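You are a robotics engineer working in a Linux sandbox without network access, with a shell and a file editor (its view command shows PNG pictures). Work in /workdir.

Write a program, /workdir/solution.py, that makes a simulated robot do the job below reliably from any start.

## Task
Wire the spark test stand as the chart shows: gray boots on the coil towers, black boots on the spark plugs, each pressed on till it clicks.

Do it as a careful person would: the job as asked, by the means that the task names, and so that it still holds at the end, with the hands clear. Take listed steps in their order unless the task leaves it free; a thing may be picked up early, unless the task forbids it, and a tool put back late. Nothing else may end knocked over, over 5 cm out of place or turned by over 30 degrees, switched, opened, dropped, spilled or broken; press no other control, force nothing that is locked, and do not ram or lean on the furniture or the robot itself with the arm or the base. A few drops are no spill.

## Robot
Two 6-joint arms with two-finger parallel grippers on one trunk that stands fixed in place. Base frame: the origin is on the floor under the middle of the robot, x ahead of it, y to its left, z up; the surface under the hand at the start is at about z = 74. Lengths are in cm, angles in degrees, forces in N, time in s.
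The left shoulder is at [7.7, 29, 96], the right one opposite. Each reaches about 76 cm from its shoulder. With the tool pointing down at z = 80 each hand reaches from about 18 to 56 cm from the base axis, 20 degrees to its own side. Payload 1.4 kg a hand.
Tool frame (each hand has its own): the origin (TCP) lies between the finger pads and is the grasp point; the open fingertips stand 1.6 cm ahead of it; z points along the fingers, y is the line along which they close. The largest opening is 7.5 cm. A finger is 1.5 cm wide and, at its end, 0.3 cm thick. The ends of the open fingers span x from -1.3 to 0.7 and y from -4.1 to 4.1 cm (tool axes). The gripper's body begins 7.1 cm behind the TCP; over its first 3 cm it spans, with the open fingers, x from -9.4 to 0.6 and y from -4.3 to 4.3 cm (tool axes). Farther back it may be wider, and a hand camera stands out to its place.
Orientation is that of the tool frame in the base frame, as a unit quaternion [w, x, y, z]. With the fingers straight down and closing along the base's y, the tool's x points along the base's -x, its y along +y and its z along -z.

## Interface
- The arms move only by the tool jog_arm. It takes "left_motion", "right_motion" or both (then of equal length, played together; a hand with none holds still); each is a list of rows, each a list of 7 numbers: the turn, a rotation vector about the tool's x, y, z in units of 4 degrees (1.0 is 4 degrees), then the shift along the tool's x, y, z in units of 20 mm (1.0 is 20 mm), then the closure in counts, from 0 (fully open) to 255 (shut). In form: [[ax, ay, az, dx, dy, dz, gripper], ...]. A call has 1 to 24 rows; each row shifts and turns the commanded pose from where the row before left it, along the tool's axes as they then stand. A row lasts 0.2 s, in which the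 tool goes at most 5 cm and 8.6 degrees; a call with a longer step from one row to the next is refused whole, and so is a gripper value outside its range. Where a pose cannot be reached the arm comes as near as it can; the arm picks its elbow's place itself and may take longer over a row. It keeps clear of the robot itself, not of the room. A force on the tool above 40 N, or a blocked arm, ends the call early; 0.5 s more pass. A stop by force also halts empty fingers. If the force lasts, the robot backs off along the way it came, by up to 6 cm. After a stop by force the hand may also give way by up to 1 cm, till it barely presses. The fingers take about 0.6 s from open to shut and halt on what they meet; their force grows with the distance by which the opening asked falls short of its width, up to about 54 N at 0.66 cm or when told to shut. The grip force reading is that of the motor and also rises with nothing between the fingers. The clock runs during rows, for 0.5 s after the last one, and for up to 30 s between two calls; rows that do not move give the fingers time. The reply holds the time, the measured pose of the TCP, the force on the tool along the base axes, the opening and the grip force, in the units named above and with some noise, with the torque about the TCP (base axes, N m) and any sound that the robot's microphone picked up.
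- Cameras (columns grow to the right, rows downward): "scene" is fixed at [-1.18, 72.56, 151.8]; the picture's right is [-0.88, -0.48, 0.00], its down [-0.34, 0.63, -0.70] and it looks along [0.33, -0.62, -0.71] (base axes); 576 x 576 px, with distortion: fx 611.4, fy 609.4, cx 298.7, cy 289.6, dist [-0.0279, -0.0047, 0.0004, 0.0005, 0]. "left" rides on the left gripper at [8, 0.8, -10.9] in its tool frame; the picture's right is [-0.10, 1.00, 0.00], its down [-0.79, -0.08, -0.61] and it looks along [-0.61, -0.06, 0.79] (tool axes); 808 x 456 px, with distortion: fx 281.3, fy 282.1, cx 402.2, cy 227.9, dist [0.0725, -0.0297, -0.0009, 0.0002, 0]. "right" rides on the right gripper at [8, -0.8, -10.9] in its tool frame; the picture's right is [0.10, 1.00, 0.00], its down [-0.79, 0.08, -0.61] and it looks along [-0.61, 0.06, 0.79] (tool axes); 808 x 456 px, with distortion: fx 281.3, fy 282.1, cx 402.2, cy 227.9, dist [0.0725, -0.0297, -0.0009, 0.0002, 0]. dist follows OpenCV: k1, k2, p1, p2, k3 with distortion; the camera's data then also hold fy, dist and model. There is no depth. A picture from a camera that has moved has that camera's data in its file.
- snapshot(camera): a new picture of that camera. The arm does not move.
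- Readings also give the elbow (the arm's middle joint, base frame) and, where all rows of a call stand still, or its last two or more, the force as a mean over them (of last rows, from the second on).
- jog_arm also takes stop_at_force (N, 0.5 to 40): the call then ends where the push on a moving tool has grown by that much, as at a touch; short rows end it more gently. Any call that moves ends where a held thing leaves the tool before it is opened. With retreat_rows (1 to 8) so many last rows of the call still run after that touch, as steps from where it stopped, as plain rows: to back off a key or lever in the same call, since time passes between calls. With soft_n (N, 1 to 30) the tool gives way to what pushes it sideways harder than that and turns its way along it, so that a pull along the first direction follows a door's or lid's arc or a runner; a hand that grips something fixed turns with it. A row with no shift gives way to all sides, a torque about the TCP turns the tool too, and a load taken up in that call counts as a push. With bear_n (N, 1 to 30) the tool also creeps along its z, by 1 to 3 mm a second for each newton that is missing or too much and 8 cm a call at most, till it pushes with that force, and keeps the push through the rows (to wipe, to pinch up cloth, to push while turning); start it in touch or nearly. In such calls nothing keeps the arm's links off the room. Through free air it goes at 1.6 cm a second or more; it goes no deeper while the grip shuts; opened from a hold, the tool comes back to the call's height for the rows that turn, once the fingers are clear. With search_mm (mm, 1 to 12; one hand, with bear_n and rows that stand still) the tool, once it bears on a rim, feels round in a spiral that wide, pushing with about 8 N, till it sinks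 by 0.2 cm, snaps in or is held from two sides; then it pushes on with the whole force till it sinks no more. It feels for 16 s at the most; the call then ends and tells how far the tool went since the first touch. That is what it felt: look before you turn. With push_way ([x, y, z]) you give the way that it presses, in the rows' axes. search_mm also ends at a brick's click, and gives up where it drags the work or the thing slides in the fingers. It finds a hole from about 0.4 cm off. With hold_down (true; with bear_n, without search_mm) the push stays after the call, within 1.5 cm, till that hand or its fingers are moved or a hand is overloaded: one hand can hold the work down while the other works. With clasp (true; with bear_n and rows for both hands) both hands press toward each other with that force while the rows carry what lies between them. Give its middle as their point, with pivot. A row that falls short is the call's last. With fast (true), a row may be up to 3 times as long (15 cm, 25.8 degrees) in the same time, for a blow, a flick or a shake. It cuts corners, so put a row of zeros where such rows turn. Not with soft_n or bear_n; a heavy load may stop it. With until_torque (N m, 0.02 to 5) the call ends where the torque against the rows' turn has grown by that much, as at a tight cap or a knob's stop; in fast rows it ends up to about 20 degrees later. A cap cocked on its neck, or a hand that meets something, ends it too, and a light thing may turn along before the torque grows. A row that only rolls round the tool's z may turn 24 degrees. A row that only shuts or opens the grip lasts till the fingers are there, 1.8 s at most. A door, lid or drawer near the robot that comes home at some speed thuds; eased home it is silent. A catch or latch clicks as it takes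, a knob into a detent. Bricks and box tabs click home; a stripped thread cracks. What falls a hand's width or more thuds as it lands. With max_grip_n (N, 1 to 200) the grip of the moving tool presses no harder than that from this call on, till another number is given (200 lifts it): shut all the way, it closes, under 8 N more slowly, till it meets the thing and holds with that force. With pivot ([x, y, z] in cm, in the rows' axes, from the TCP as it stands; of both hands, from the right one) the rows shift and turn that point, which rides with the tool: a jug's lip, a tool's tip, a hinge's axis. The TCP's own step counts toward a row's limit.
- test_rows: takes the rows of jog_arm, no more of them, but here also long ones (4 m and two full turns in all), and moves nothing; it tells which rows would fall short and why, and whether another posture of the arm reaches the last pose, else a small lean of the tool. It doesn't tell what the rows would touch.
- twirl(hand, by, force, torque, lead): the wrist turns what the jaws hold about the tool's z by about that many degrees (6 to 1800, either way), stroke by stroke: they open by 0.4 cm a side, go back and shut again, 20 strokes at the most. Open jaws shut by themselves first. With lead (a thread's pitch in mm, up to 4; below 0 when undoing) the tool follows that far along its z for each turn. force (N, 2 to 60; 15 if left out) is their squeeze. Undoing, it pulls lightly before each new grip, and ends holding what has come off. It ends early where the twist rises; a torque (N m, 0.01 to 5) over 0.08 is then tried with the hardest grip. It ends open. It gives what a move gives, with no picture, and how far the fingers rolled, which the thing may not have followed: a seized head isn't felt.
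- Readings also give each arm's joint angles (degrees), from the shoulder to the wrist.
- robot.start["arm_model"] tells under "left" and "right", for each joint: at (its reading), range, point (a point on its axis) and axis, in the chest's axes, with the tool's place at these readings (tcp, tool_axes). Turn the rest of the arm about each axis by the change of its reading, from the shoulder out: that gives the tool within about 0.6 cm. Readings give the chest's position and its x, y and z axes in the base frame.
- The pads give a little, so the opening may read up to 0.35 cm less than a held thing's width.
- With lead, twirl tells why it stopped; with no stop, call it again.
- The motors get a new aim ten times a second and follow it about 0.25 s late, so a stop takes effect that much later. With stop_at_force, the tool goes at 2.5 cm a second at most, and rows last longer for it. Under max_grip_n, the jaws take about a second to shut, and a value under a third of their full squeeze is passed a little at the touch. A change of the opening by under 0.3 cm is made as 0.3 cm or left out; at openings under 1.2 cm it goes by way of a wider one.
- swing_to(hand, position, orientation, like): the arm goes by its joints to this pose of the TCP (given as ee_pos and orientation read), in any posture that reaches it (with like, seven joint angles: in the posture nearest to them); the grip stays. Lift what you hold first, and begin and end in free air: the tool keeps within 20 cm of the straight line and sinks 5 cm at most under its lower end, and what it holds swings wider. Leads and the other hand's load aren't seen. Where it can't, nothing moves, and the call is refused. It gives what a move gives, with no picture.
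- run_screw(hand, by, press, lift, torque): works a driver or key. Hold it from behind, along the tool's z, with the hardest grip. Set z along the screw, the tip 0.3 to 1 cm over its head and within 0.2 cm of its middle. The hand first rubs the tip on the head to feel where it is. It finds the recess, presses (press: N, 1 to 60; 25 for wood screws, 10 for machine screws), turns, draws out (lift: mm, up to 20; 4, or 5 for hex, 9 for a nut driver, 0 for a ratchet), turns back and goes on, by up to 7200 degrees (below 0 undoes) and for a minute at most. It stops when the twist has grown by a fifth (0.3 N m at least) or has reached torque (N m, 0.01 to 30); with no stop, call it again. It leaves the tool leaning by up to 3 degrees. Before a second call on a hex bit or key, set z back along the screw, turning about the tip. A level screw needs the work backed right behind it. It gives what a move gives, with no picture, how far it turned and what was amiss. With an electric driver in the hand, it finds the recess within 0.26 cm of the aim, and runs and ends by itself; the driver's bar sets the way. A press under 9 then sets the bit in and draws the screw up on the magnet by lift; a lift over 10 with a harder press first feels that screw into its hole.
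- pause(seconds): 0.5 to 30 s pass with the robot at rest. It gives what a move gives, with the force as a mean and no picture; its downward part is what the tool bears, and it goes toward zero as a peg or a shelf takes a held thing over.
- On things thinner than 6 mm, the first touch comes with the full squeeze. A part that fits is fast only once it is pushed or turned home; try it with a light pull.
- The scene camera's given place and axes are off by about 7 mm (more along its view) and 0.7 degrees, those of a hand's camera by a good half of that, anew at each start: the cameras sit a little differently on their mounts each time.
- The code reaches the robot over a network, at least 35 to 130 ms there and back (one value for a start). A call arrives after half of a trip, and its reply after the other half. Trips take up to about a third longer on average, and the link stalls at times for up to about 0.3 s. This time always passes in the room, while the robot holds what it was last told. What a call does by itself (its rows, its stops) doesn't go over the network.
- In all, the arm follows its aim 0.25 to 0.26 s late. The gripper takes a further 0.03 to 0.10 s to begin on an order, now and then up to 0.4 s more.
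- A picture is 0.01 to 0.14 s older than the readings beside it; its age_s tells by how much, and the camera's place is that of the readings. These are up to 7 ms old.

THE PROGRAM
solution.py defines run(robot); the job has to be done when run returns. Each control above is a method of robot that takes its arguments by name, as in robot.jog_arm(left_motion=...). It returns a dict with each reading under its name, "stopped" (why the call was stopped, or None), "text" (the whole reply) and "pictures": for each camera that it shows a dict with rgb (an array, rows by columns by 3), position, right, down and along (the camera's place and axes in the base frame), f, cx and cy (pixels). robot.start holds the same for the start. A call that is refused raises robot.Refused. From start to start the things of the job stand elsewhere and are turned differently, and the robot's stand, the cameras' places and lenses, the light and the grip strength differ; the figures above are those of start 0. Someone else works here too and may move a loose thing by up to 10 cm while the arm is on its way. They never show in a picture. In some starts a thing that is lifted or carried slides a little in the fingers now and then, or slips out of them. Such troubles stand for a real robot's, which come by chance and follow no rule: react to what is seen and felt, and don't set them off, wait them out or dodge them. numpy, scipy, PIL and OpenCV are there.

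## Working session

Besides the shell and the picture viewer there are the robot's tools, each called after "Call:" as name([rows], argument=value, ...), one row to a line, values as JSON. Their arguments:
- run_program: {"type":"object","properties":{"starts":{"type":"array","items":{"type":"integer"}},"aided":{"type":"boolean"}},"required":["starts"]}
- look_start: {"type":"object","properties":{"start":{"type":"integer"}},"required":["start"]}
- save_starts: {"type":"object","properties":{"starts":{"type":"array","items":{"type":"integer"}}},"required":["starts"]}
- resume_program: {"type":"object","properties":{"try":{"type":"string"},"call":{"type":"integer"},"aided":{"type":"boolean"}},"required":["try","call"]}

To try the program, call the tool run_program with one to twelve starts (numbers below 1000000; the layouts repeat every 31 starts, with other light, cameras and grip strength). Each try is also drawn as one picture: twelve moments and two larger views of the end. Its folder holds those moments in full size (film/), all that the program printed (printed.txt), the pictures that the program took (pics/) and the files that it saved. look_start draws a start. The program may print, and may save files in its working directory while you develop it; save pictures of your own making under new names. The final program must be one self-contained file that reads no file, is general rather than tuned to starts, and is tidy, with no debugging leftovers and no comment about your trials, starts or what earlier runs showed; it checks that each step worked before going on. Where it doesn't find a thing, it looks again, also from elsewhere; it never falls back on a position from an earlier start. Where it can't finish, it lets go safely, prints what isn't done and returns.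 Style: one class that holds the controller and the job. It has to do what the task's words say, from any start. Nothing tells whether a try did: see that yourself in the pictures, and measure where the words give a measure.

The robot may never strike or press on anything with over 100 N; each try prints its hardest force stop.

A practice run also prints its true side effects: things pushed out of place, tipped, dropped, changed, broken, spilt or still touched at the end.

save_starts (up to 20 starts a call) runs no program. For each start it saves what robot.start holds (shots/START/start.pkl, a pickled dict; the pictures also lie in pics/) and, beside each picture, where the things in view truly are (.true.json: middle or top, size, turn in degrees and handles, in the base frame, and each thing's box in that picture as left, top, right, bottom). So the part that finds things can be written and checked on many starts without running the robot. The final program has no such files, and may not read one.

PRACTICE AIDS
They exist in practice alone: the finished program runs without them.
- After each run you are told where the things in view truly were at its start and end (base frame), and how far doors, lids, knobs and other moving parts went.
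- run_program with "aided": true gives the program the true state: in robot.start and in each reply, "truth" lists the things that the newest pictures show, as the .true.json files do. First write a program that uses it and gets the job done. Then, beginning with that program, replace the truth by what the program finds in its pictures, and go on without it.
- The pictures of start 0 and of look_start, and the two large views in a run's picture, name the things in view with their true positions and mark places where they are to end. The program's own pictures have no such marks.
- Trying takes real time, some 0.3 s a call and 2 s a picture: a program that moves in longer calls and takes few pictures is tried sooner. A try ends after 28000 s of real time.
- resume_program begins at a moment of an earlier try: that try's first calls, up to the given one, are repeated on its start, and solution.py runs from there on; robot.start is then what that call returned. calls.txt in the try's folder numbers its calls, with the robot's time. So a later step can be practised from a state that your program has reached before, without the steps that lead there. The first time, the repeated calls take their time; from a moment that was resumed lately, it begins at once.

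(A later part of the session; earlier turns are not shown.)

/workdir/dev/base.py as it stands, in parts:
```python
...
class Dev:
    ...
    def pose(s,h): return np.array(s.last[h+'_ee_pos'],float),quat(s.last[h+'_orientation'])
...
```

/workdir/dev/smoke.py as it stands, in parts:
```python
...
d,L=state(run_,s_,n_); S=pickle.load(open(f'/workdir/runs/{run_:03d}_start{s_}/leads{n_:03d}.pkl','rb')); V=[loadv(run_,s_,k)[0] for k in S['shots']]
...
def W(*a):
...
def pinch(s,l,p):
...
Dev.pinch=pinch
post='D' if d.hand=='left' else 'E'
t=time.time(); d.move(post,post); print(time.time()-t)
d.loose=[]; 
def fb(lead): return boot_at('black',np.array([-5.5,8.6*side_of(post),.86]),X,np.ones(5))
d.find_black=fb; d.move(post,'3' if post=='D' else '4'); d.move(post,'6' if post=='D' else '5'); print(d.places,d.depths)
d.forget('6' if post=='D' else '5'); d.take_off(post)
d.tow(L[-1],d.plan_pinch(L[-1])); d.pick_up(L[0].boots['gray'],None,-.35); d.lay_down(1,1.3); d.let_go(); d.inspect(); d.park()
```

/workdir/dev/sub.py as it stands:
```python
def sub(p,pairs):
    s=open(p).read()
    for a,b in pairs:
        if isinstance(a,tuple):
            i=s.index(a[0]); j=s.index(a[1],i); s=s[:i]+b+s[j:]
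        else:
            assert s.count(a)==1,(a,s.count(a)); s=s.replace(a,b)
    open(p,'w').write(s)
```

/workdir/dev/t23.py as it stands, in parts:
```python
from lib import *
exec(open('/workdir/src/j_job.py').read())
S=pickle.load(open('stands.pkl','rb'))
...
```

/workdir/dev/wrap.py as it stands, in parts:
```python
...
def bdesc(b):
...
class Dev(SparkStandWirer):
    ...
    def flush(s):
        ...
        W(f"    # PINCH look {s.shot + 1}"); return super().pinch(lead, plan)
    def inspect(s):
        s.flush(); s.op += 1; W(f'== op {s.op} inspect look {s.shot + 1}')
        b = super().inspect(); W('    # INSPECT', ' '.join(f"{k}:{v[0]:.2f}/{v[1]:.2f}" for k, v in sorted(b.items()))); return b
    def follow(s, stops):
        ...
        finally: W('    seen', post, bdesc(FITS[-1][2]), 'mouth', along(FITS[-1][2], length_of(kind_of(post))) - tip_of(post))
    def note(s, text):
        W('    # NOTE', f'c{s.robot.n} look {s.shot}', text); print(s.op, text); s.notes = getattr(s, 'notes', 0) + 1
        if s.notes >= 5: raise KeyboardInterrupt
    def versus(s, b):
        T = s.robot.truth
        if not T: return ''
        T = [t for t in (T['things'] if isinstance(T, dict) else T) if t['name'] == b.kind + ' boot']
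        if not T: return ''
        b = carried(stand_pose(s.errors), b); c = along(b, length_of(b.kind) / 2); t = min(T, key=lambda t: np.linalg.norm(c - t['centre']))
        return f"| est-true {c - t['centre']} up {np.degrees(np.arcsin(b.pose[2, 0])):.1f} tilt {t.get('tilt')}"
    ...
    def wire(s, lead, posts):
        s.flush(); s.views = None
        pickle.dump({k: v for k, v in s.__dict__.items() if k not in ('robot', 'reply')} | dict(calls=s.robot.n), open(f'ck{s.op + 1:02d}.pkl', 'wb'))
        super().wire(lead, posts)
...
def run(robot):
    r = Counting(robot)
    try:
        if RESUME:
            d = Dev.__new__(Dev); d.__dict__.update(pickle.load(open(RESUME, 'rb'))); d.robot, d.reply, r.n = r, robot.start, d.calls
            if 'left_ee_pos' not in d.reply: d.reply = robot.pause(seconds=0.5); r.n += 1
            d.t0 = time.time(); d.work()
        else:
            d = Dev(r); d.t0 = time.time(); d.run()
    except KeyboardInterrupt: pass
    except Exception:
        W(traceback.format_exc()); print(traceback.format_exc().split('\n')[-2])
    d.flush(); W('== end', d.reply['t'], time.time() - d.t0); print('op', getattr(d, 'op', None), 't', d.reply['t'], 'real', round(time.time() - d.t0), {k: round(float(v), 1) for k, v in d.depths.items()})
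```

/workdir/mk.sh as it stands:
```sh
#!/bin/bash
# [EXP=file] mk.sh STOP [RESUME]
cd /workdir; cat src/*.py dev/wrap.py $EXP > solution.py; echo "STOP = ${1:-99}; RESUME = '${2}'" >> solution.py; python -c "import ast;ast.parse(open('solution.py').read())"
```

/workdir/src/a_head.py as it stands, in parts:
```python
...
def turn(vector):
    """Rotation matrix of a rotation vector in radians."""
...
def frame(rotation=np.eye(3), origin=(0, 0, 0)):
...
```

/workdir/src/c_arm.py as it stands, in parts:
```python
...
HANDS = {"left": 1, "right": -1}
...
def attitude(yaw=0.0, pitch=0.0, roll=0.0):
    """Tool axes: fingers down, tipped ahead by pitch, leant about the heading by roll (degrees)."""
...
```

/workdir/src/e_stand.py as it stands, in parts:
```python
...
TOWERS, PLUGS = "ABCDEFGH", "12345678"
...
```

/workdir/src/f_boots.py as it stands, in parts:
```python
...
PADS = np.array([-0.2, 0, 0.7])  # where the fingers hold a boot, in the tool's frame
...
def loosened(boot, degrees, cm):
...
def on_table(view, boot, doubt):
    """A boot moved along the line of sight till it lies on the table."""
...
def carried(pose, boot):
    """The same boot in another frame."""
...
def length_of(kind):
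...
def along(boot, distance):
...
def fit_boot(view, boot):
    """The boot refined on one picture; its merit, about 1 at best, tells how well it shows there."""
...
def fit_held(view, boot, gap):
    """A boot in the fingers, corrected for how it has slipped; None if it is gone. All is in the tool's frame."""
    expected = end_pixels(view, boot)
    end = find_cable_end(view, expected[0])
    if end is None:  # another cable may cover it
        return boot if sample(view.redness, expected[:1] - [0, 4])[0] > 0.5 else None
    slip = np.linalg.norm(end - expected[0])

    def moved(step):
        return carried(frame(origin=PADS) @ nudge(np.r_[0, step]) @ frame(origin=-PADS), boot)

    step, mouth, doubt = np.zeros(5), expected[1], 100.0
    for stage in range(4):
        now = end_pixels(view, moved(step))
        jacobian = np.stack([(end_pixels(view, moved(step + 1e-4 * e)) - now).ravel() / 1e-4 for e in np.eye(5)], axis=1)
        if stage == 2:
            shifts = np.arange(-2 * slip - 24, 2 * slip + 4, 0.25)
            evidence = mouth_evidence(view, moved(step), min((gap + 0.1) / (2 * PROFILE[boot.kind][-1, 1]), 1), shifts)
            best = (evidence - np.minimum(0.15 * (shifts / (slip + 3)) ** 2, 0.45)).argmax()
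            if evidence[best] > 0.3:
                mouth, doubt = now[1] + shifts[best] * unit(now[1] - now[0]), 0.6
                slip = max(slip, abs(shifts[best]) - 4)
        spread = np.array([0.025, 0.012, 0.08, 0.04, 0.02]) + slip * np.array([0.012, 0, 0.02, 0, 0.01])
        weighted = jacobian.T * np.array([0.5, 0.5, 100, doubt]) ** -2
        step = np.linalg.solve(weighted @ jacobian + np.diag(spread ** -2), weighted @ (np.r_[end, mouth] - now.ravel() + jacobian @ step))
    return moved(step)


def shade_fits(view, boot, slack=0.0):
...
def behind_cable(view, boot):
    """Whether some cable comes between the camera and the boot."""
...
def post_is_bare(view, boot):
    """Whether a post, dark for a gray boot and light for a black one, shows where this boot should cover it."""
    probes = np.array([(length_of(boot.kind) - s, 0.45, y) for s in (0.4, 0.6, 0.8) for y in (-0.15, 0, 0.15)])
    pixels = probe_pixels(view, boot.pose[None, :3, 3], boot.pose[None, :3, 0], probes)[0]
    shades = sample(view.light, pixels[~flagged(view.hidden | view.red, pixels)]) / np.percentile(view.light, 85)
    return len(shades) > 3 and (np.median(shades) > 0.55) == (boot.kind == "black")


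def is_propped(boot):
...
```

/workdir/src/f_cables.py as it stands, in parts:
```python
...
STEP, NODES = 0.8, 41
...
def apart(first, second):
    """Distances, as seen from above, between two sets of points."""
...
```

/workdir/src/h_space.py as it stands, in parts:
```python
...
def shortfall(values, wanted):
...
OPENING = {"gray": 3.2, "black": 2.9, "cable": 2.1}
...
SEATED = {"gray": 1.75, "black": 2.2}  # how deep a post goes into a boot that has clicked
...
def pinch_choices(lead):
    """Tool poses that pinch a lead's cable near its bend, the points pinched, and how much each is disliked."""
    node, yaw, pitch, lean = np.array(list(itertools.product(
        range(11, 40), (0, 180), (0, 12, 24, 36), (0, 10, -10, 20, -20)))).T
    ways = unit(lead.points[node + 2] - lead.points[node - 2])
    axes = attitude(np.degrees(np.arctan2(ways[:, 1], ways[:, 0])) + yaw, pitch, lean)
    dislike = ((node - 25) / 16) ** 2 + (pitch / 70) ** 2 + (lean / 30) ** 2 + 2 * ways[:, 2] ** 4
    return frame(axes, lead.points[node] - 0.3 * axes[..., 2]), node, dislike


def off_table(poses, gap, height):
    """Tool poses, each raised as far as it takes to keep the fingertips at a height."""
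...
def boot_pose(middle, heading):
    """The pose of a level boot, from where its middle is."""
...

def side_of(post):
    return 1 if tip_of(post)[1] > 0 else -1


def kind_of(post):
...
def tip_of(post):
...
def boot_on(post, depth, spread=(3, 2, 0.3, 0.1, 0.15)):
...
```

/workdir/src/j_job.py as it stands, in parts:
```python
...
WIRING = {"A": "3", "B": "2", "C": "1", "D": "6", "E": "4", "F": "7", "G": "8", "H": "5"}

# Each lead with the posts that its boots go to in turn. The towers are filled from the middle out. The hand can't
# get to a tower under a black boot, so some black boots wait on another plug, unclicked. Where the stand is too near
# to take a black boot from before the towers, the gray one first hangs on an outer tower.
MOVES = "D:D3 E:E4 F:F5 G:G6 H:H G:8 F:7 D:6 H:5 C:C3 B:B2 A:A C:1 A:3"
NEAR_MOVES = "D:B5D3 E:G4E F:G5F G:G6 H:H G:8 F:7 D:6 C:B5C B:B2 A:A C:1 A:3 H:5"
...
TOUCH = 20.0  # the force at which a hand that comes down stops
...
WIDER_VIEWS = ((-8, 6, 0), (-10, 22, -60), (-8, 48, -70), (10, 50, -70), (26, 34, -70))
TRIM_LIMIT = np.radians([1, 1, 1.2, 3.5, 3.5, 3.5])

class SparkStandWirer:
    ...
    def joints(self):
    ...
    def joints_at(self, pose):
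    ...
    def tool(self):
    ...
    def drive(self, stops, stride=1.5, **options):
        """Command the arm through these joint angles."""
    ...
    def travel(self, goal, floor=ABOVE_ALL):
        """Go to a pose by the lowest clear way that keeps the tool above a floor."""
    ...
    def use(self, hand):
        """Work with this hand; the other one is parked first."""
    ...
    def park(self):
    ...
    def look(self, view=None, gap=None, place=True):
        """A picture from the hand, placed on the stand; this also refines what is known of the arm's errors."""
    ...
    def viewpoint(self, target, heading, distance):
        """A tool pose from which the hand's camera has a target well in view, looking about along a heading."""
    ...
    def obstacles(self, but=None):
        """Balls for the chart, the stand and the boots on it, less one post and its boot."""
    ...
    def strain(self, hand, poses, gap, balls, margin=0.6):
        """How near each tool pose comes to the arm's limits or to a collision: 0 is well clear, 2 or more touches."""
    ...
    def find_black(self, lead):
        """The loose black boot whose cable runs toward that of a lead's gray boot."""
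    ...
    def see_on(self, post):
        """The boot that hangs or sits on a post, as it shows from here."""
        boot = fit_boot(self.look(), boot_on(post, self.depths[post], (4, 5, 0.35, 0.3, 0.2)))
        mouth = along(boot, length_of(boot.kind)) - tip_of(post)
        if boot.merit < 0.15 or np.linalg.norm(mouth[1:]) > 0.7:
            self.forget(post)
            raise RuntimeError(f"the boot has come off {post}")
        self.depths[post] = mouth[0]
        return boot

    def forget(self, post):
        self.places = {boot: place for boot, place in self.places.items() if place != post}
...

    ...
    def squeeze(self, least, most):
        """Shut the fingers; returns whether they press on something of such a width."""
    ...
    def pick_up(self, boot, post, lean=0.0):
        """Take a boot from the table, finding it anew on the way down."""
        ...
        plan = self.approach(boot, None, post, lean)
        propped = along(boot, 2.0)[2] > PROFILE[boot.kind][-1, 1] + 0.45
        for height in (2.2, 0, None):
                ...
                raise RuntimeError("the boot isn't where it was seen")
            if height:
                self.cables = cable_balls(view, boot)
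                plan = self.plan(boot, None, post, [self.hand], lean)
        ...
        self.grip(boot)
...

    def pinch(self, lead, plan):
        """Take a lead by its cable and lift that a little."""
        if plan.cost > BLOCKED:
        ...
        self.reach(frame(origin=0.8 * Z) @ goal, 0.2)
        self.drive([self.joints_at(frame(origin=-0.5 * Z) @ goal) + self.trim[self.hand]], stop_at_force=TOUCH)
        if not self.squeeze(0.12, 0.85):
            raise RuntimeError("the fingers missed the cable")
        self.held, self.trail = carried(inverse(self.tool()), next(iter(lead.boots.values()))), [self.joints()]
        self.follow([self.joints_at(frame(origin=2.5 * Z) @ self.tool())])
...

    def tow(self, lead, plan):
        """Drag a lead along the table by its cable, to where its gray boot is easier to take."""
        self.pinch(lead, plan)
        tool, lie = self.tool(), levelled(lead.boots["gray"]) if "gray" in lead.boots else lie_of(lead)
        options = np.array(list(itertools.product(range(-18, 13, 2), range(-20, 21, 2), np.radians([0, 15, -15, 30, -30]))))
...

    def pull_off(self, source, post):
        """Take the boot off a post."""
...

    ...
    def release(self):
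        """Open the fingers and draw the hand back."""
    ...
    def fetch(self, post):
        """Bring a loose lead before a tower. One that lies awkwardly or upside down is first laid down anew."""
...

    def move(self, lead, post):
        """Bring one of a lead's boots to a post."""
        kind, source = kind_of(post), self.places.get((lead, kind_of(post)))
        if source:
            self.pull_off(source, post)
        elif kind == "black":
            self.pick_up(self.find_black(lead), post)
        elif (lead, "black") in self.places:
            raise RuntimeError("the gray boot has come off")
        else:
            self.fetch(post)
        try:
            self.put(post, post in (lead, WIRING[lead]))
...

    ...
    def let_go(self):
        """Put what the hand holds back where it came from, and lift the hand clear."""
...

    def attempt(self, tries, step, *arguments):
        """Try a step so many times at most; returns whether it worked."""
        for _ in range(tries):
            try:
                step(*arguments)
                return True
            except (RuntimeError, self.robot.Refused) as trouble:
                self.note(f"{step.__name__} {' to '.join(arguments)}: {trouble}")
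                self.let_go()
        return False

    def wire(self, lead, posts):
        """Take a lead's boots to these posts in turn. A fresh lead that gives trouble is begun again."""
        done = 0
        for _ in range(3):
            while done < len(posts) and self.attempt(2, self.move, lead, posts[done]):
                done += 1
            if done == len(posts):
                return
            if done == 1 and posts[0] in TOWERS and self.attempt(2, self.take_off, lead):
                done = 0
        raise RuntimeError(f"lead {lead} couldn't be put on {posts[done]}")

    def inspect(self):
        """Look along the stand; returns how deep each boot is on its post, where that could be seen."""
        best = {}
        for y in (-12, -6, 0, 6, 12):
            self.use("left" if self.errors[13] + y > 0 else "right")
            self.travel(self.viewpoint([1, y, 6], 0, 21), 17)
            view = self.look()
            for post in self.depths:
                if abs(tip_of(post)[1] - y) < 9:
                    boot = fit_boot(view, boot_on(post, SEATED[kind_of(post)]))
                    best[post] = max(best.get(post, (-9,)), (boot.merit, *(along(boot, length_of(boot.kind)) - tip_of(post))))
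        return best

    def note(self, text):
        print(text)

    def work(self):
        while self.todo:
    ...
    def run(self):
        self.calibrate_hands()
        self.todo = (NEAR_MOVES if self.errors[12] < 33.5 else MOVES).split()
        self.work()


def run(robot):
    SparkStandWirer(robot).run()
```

```bash
cd /workdir && python - <<'E'
import sys; sys.path.insert(0,'dev')
from sub import sub
sub('src/f_boots.py',[
('''    slip = np.linalg.norm(end - expected[0])

''','''    slip, lever = np.linalg.norm(end - expected[0]), along(boot, 0.0) - PADS
    spread = np.diag(np.array([0.025, 0.012, 0.08, 0.04, 0.02]) + slip * np.array([0.012, 0, 0.02, 0, 0.01])) ** 2
    droop = np.array([1, 0, -lever[2], 0, lever[0]])  # a tilt about the cable's end

'''),
('''                slip = max(slip, abs(shifts[best]) - 4)
        spread = np.array([0.025, 0.012, 0.08, 0.04, 0.02]) + slip * np.array([0.012, 0, 0.02, 0, 0.01])
''','''                spread += (0.02 * min(shifts[best] + 4, 0)) ** 2 * np.outer(droop, droop)
'''),
('np.diag(spread ** -2), weighted','np.linalg.inv(spread), weighted'),
('np.median(shades) > 0.55)','np.median(shades) > 0.45)'),
])
sub('src/h_space.py',[
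('''    dislike = ((node - 25) / 16) ** 2 + (pitch / 70) ** 2 + (lean / 30) ** 2 + 2 * ways[:, 2] ** 4
''','''    straight = np.linalg.norm(lead.points[node + 3] - lead.points[node - 3], axis=1) / (6 * STEP)
    dislike = ((node - 25) / 18) ** 2 + 3 * (1 - straight) + (pitch / 70) ** 2 + (lean / 30) ** 2 + 2 * ways[:, 2] ** 4
'''),
])
sub('src/j_job.py',[
(('''# Each lead with the posts''','''HUNG = '''),'''# Each lead with the posts that its boots go to in turn. The towers are filled from the middle out. The hand can't
# get to a tower under a black boot, so some black boots wait on another plug, unclicked.
MOVES = "D:D3 E:E4 F:F5 G:G6 H:H G:8 F:7 D:6 H:5 C:C3 B:B2 A:A C:1 A:3"
'''),
('''(NEAR_MOVES if self.errors[12] < 33.5 else MOVES).split()''','MOVES.split()'),
(('''        boot = fit_boot(self.look(), boot_on(post, self.depths[post], (4''','''    def forget('''),
'''        view, expected = self.look(), boot_on(post, self.depths[post], (4, 5, 0.35, 0.3, 0.2))
        boot = fit_boot(view, expected)
        if boot.merit < 0.4 and not post_is_bare(view, expected):
            return expected
        mouth = along(boot, length_of(boot.kind)) - tip_of(post)
        if boot.merit < 0.4 or np.linalg.norm(mouth[1:]) > 0.7:
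            self.forget(post)
            raise RuntimeError(f"the boot has come off {post}")
        self.depths[post] = mouth[0]
        return boot

'''),
(('''        propped = along(boot, 2.0)[2]''','''            if height:
                self.cables'''),'''        propped = is_propped(boot)
        for height in (2.2, 0, None):
            view = self.look()
            seen = fit_boot(view, loosened(boot, 3, 0.2) if propped else on_table(view, boot, 0.3))
            if seen.merit > 0.5 and (not height or shade_fits(view, seen, 0.1)):
                self.loose = [carried(frame(origin=along(seen, 1.5) - along(boot, 1.5)), other) for other in self.loose]
                boot = seen
            elif not behind_cable(view, boot):
                raise RuntimeError("the boot isn't where it was seen")
'''),
('''    def pinch(self, lead, plan):
        """Take a lead by its cable and lift that a little."""''','''    def pinch(self, boot, plan):
        """Take a boot's lead by its cable and lift that a little."""'''),
('''        self.drive([self.joints_at(frame(origin=-0.5 * Z) @ goal) + self.trim[self.hand]], stop_at_force=TOUCH)
        if not self.squeeze(0.12, 0.85):''','''        sunk = frame(origin=(-1.2 if plan.cable[2, 2] < 0.5 else -0.5) * Z) @ goal
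        self.drive([self.joints_at(sunk) + self.trim[self.hand]], stop_at_force=TOUCH)
        self.drive([self.joints()])
        if not self.squeeze(0.12, 1.0):'''),
('next(iter(lead.boots.values()))), [self.joints()]','boot), [self.joints()]'),
('''        self.pinch(lead, plan)
''','''        self.pinch(next(iter(lead.boots.values())), plan)
'''),
('''    def pull_off(self''','''    def draw(self, boot, shift):
        """Shift a loose boot a little, by the cable just behind it."""
        cable, gap, balls, plans = along(boot, np.linspace(-0.7, -2.3, 5)), OPENING["cable"], self.obstacles(), []
        pitch, lean = np.array(list(itertools.product(range(-16, 21, 3), (0, 8, -8)))).T
        poses = off_table(frame(boot_pose([0, 0, 0], heading_of(boot))[:3, :3] @ attitude(0, pitch, lean), cable[2]), gap, 0.3)
        moved = frame(origin=shift + 1.5 * Z) @ poses
        for hand in HANDS:
            cost = (self.strain(hand, poses, gap, balls) + self.strain(hand, moved, gap, balls) / 2
                    + (pitch / 60) ** 2 + (lean / 30) ** 2 + 0.3 * (hand != self.hand))
            plans.append(SimpleNamespace(cost=cost.min(), hand=hand, pose=poses[cost.argmin()], cable=cable))
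        plan = min(plans, key=lambda plan: plan.cost)
        self.use(plan.hand)
        self.pinch(boot, plan)
        self.drive([self.joints_at(frame(origin=shift - Z) @ self.tool())])
        self.release()

    def pull_off(self'''),
('''    def move(self, lead, post):''','''    def take_black(self, lead, post):
        """Pick up the black boot of a lead that is on its tower. If it lies awkwardly, it is first drawn aside."""
        def trouble(shift):
            flat = SimpleNamespace(kind="black", pose=boot_pose(along(boot, 2.1) * [1, 1, 0] + shift + 0.88 * Z, heading_of(boot)))
            others = np.vstack([other.points for other in self.lying] + [99 * X])
            return self.plan(flat, None, post).cost + 2 * shortfall(apart(along(flat, np.arange(-3.0, 6)), others).min(), 2.5)

        for patience in (2, 1, 0):
            boot = self.find_black(lead)
            self.loose = [other for other in self.loose if other is not boot]
            cost = self.plan(boot, None, post).cost + 1.5 * is_propped(boot)
            if cost < 1 or not patience:
                break
            least, shift = min((trouble(shift) + 0.06 * np.linalg.norm(shift), shift) for shift in DRAWS)
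            if least > cost - 0.3:
                break
            self.draw(boot, shift)
        self.pick_up(boot, post)

    def move(self, lead, post):'''),
('self.pick_up(self.find_black(lead), post)','self.take_black(lead, post)'),
('TRIM_LIMIT =','''DRAWS = ((-2.5, 0, 0), (-4, 0, 0), (-4, 3, 0), (-4, -3, 0), (-1, 4, 0), (-1, -4, 0), (-6, 0, 0))
TRIM_LIMIT ='''),
])
sub('src/h_space.py',[('''def side_of(post):''','''def heading_of(boot):
    return np.arctan2(boot.pose[1, 0], boot.pose[0, 0])


def side_of(post):''')])
sub('dev/wrap.py',[('''    def inspect(s):''','''    def draw(s, boot, shift):
        W('    # DRAW', bdesc(boot), shift); super().draw(boot, shift)
    def inspect(s):'''),('s.notes >= 5','s.notes >= 7')])
sub('dev/smoke.py',[("np.array([-5.5,8.6*side_of(post),.86]),X,np.ones(5))","np.array([-5.0,8.6*side_of(post),.86]),X,np.ones(5))"),("post='D' if","d.errors[12]=float(sys.argv[4])\npost='D' if")])
E
./mk.sh 99; python dev/t48.py | head -3;  python dev/smoke.py 23 12 8 30
```

```text
25 53 21 black [ 0.19 -0.    0.6 ] 6.4
bare 25 53 22 5
bare 25 53 29 B
== op 0 D->D c0 t0 real 1798214349
    # LEAD look 0 g[-5.36 13.91  1.07] yaw-113 up2 m1.04 wing 1 ends 2 others 3
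4.020864486694336
== op 1 D->3 c0 t0 real 1798214353
    # DRAW b[-2.42  8.6   0.86] yaw0 up0 m0.00 (-4, 0, 0)
    # PINCH look 1
    # DRAW b[-2.42  8.6   0.86] yaw0 up0 m0.00 (-4, 0, 0)
    # PINCH look 1Traceback (most recent call last):
  File "/workdir/dev/smoke.py", line 37, in <module>
    d.find_black=fb; d.move(post,'3' if post=='D' else '4'); d.move(post,'6' if post=='D' else '5'); print(d.places,d.depths)
                     ~~~~~~^^^^^^^^^^^^^^^^^^^^^^^^^^^^^^^^
  File "<string>", line 2021, in move
  File "<string>", line 1825, in move
  File "<string>", line 1817, in take_black
  File "<string>", line 1577, in pick_up
  File "<string>", line 1554, in approach
RuntimeError: the hand can't get at the boot
```

```bash
cd /workdir && python - <<'E'
import sys; sys.path.insert(0,'dev')
from sub import sub
sub('src/j_job.py',[
('''        if source:
            self.pull_off(source, post)
        elif kind''','''        if post in self.depths and post != source:
            raise RuntimeError("another boot is still on that post")
        if source:
            self.pull_off(source, post)
        elif kind'''),
('''        elif kind == "black":
            self.take_black(lead, post)
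        elif (lead, "black") in self.places:
            raise RuntimeError("the gray boot has come off")
        else:
            self.fetch(post)
''','''        elif kind == "black" and (lead, "gray") in self.places:
            self.take_black(lead, post)
        elif kind == "gray" and (lead, "black") not in self.places:
            self.fetch(post)
        else:
            raise RuntimeError("the gray boot isn't on its tower")
'''),
(('''    def attempt(self''','''def run(robot)'''),'''    def attempt(self, tries, step, *arguments):
        """Try a step so many times at most; returns whether it worked."""
        for _ in range(tries):
            try:
                step(*arguments)
                return True
            except (RuntimeError, self.robot.Refused) as trouble:
                print(f"{' '.join((step.__name__, *arguments))}: {trouble}")
                self.let_go()
        return False

    def wire(self, lead, posts):
        """Take a lead's boots to these posts in turn. A fresh lead that gives trouble is begun again."""
        done = 0
        for _ in range(3):
            while done < len(posts) and self.attempt(2, self.move, lead, posts[done]):
                done += 1
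            if done == len(posts):
                return
            if done == 1 and posts[0] in TOWERS:
                self.attempt(2, self.take_off, lead)
                done = int((lead, "gray") in self.places)

    def inspect(self):
        """Look along the stand, and note how deep each boot sits or that it is gone."""
        sights = {post: [] for post in self.depths}
        for y in (-12, -6, 0, 6, 12):
            self.use("left" if self.errors[13] + y > 0 else "right")
            self.travel(self.viewpoint([1, y, 6], 0, 21), 17)
            view = self.look()
            for post in sights:
                if abs(tip_of(post)[1] - y) < 9:
                    expected = boot_on(post, self.depths[post])
                    boot = fit_boot(view, expected)
                    depth = along(boot, length_of(boot.kind))[0] - tip_of(post)[0]
                    sights[post].append((boot.merit, depth, post_is_bare(view, expected)))
        for post, seen in sights.items():
            merit, depth, _ = max(seen)
            if merit > 0.7:
                self.depths[post] = depth
            elif all(bare for *_, bare in seen):
                self.forget(post)

    def undone(self):
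        """Each lead and post where the boot isn't home."""
        return [(lead, post) for lead, plug in WIRING.items() for post in (lead, plug)
                if self.places.get((lead, kind_of(post))) != post or self.depths[post] < SEATED[kind_of(post)] - 0.4]

    def run(self):
        if self.attempt(2, self.calibrate_hands):
            for lead, posts in (entry.split(":") for entry in MOVES.split()):
                self.wire(lead, posts)
            self.attempt(2, self.inspect)
            for lead, post in self.undone():
                self.attempt(2, self.move, lead, post)
            self.attempt(3, self.park)
        missing = ", ".join(f"the {kind_of(post)} boot of lead {lead} on {post}" for lead, post in self.undone())
        print(f"Not done: {missing}." if missing else "All leads are wired.")


'''),
])
sub('dev/wrap.py',[
('''        b = super().inspect(); W('    # INSPECT', ' '.join(f"{k}:{v[0]:.2f}/{v[1]:.2f}" for k, v in sorted(b.items()))); return b''',
'''        super().inspect(); W('    # INSPECT', ' '.join(f"{k}:{v:.2f}" for k, v in sorted(s.depths.items())))'''),
(('''    def note(s, text):''','''    def versus('''),'''    def let_go(s):
        import sys
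        W('    # NOTE', f'c{s.robot.n} look {s.shot}', sys.exc_info()[1]); s.notes = getattr(s, 'notes', 0) + 1
        if s.notes >= 7: raise KeyboardInterrupt
        super().let_go()
    def calibrate_hands(s):
        if not RESUME: super().calibrate_hands()
'''),
('''        s.flush(); s.views = None
        pickle''','''        s.turn = getattr(s, 'turn', 0) + 1
        if s.turn <= getattr(s, 'skip', 0): return
        s.flush(); s.views = None
        pickle'''),
('d.t0 = time.time(); d.work()','d.t0 = time.time(); d.skip, d.turn = d.turn - 1, 0; d.run()'),
("{k: round(float(v), 1) for k, v in d.depths.items()})","len(d.depths), 'on')"),
])
sub('dev/smoke.py',[("d.inspect(); d.park()","d.inspect(); d.park(); print(d.undone())")])
E
./mk.sh 99; python dev/smoke.py 23 12 8 36 | tail -4
```

```text
    # NOTE c0 look 0 None
== op 3 inspect look 1
    # INSPECT 
[('A', 'A'), ('A', '3'), ('B', 'B'), ('B', '2'), ('C', 'C'), ('C', '1'), ('D', 'D'), ('D', '6'), ('E', 'E'), ('E', '4'), ('F', 'F'), ('F', '7'), ('G', 'G'), ('G', '8'), ('H', 'H'), ('H', '5')]
```

```bash
cd /workdir && ls && wc -l src/*.py && cat mk.sh && cat dev/wrap.py
```

```text
dev
mk.sh
old
pics
runs
shots
solution.py
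src
start0
    58 src/a_head.py
   259 src/b_vision.py
    84 src/c_arm.py
    65 src/d_hand.py
   109 src/e_stand.py
   251 src/f_boots.py
   105 src/f_cables.py
    61 src/g_calib.py
   163 src/h_space.py
   762 src/j_job.py
  1917 total
#!/bin/bash
# [EXP=file] mk.sh STOP [RESUME]
cd /workdir; cat src/*.py dev/wrap.py $EXP > solution.py; echo "STOP = ${1:-99}; RESUME = '${2}'" >> solution.py; python -c "import ast;ast.parse(open('solution.py').read())"


# ================= development wrapper
import pickle, time, os, traceback
np.set_printoptions(precision=2, suppress=True, linewidth=220, legacy='1.25')
DEG = np.repeat([57.3, 1], 3)
def W(*a):
    with open('log.txt', 'a') as f: print(*a, file=f)
class Counting:
    def __init__(s, r): s.r = r; s.n = 0; s.start = r.start; s.Refused = r.Refused; s.pic = None
    def jog_arm(s, **k):
        s.n += 1; r = s.r.jog_arm(**k)
        x = [l for l in r['text'].split('\n') if not l.startswith(('t:', 'left_', 'right_', 'chest')) and 'joints allow' not in l and not l.startswith('stops so far')]
        if x or r['stopped']: W('      !! call', s.n, r['stopped'], x)
        return r
    def swing_to(s, **k):
        s.n += 1; W('      !! swing', s.n); return s.r.swing_to(**k)
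    def snapshot(s, **k):
        s.n += 1; r = s.r.snapshot(**k); s.pic = r['pictures'][k['camera']]; s.truth = r.get('truth'); return r
def bdesc(b):
    a = b.pose[:3, 0]
    return f"{b.kind[0]}{along(b, length_of(b.kind) / 2)} yaw{np.degrees(np.arctan2(a[1], a[0])):.0f} up{np.degrees(np.arcsin(a[2])):.0f} m{getattr(b, 'merit', 0):.2f}"
def pdesc(T):
    R = T[:3, :3] @ DOWN; e = Rotation.from_matrix(R).as_euler('ZXY', degrees=True)
    return f"{T[:3, 3]} y{e[0]:.0f} l{e[1]:.0f} p{-e[2]:.0f}"
FITS = []
_fit = fit_boot
def fit_boot(view, boot):
    f = _fit(view, boot); FITS.append((view.pose, boot, f)); return f
class Dev(SparkStandWirer):
    shot = 0; pending = None; quiet = False; op = -1
    def flush(s):
        if s.pending:
            d = s.pending; d['fits'] = FITS[-3:] if len(FITS) <= 3 else []; d['loose'] = s.loose if len(FITS) > 3 else []
            pickle.dump(d, open(f"v{d['n']:03d}.pkl", 'wb'))
        FITS.clear(); s.pending = None
    def look(s, view=None, gap=None, place=True):
        s.flush(); before = s.tool(); t = time.time()
        v = super().look(view, gap, place); s.shot += 1; v.share = getattr(v, 'share', -1)
        p = dict(s.robot.pic); p['rgb'] = cv2.imencode('.jpg', p['rgb'], [1, 97])[1]
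        s.pending = dict(n=s.shot, pic=p, pose=v.pose.copy(), hand=s.hand, mount=s.mount[s.hand], gap=s.gap(), depths=dict(s.depths), held=s.held, expected=before @ s.mount[s.hand], truth=getattr(s.robot, "truth", None), errors=s.errors.copy(), share=v.share)
        W(f"    look {s.shot} c{s.robot.n} {s.hand[0]} share {v.share:.2f} at {pdesc(s.tool())} corr {(s.tool() - before)[:3, 3]} {np.degrees(turn_of(s.tool()[:3, :3] @ before[:3, :3].T))} gap {s.gap()} cpu {time.time() - t:.1f}")
        return v
    def drive(s, stops, *a, **k):
        ok = super().drive(stops, *a, **k); s.drives = getattr(s, 'drives', 0) + 1
        if s.quiet is not False:
            h = s.hand; R = s.tool()[:3, :3] @ s.held.pose[:3, 0]
            W(f"      c{s.robot.n} mouth {s.mouth(s.quiet)} ax {np.degrees(R[1:])} F {s.reply[h + '_force']} lag {(s.aim[h] - s.reading(h))[:3, 3]} gap {s.gap()}")
        elif getattr(s, 'goal', None) is not None: s.tr.append(str((s.tool() - s.goal)[:3, 3]))
        return ok
    def reach(s, goal, *a, **k):
        s.goal, s.tr = goal, []; r = super().reach(goal, *a, **k); s.goal = None
        W(f"    reach c{s.robot.n} {pdesc(goal)} {' '.join(s.tr)} F {s.reply[s.hand + '_force']}"); return r
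    def travel(s, goal, *a, **k):
        super().travel(goal, *a, **k); W(f"    travel c{s.robot.n} t{s.reply['t']:.0f} {s.hand[0]} {pdesc(goal)} err {(s.tool() - goal)[:3, 3]} q {np.degrees(s.joints()).round()}")
    def slide(s, post, rolled, depth, most):
        W('    slide', post, round(depth, 2)); s.quiet = post
        try: return super().slide(post, rolled, depth, most)
        finally: s.quiet = False
    def plan(s, boot, *a, **k):
        t = time.time(); p = super().plan(boot, *a, **k)
        W(f"    plan {bdesc(boot)} -> {p.hand} cost {p.cost:.2f} grip {pdesc(p.roll @ p.grip)} cpu {time.time() - t:.1f}"); return p
    def survey(s, *a):
        t = time.time(); v = super().survey(*a); W('    loose', '; '.join(map(bdesc, s.loose))); s.views = v; return v
    def find_lead(s, post):
        l = super().find_lead(post); s.flush()
        pickle.dump(dict(best=l, lying=s.lying, loose=s.loose, shots=list(range(s.shot - len(s.views) + 1, s.shot + 1))), open(f'leads{s.shot:03d}.pkl', 'wb')); s.views = None
        W(f"    # LEAD look {s.shot} {bdesc(l.boots.get('gray') or l.boots['black'])} wing {'gray' in l.boots and wing_of(l)} ends {len(l.boots)} others {len(s.lying)}"); return l
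    def find_black(s, lead):
        b = super().find_black(lead); s.views = None; W(f"    # BLACK look {s.shot} {bdesc(b)}"); return b
    def lay_down(s, *a):
        W('    # LAY', a); super().lay_down(*a)
    def plan_pinch(s, lead):
        p = super().plan_pinch(lead); W(f"    # PINCHPLAN cost {p.cost:.2f} {pdesc(p.pose)}"); return p
    def pinch(s, lead, plan):
        W(f"    # PINCH look {s.shot + 1}"); return super().pinch(lead, plan)
    def draw(s, boot, shift):
        W('    # DRAW', bdesc(boot), shift); super().draw(boot, shift)
    def inspect(s):
        s.flush(); s.op += 1; W(f'== op {s.op} inspect look {s.shot + 1}')
        super().inspect(); W('    # INSPECT', ' '.join(f"{k}:{v:.2f}" for k, v in sorted(s.depths.items())))
    def follow(s, stops):
        try: super().follow(stops)
        finally:
            if s.held: W(f"    follow c{s.robot.n} {pdesc(s.tool())} F {s.reply[s.hand + '_force']} gap {s.gap()}")
    def open_to(s, gap):
        if gap == 0 and FITS: W('    boot', bdesc(FITS[-1][2]), s.versus(FITS[-1][2]))
        super().open_to(gap)
        if gap == 0: W('    squeeze gap', s.gap(), s.reply[s.hand + '_gripper_force'])
    def see_on(s, post):
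        try: return super().see_on(post)
        finally: W('    seen', post, bdesc(FITS[-1][2]), 'mouth', along(FITS[-1][2], length_of(kind_of(post))) - tip_of(post))
    def let_go(s):
        import sys
        W('    # NOTE', f'c{s.robot.n} look {s.shot}', sys.exc_info()[1]); s.notes = getattr(s, 'notes', 0) + 1
        if s.notes >= 7: raise KeyboardInterrupt
        super().let_go()
    def calibrate_hands(s):
        if not RESUME: super().calibrate_hands()
    def versus(s, b):
        T = s.robot.truth
        if not T: return ''
        T = [t for t in (T['things'] if isinstance(T, dict) else T) if t['name'] == b.kind + ' boot']
        if not T: return ''
        b = carried(stand_pose(s.errors), b); c = along(b, length_of(b.kind) / 2); t = min(T, key=lambda t: np.linalg.norm(c - t['centre']))
        return f"| est-true {c - t['centre']} up {np.degrees(np.arcsin(b.pose[2, 0])):.1f} tilt {t.get('tilt')}"
    def check_held(s):
        old = s.held; super().check_held(); g = s.grip_now(); s.pending['held'] = s.held; s.pending['held0'] = old
        W(f"    held {'COVERED' if old is s.held else 'moved'} {np.linalg.norm(along(old, 4.5) - along(s.held, 4.5)):.2f} grip {pdesc(g)} mouth {apply(s.tool(), along(s.held, length_of(s.held.kind)))} {s.versus(carried(s.tool(), s.held))}")
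    def wire(s, lead, posts):
        s.turn = getattr(s, 'turn', 0) + 1
        if s.turn <= getattr(s, 'skip', 0): return
        s.flush(); s.views = None
        pickle.dump({k: v for k, v in s.__dict__.items() if k not in ('robot', 'reply')} | dict(calls=s.robot.n), open(f'ck{s.op + 1:02d}.pkl', 'wb'))
        super().wire(lead, posts)
    def move(s, lead, post):
        s.flush(); s.op += 1
        W(f"== op {s.op} {lead}->{post} c{s.robot.n} t{s.reply['t']:.0f} real {time.time() - s.t0:.0f}")
        if s.op >= STOP: raise KeyboardInterrupt
        super().move(lead, post)
def run(robot):
    r = Counting(robot)
    try:
        if RESUME:
            d = Dev.__new__(Dev); d.__dict__.update(pickle.load(open(RESUME, 'rb'))); d.robot, d.reply, r.n = r, robot.start, d.calls
            if 'left_ee_pos' not in d.reply: d.reply = robot.pause(seconds=0.5); r.n += 1
            d.t0 = time.time(); d.skip, d.turn = d.turn - 1, 0; d.run()
        else:
            d = Dev(r); d.t0 = time.time(); d.run()
    except KeyboardInterrupt: pass
    except Exception:
        W(traceback.format_exc()); print(traceback.format_exc().split('\n')[-2])
    d.flush(); W('== end', d.reply['t'], time.time() - d.t0); print('op', getattr(d, 'op', None), 't', d.reply['t'], 'real', round(time.time() - d.t0), len(d.depths), 'on')
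```

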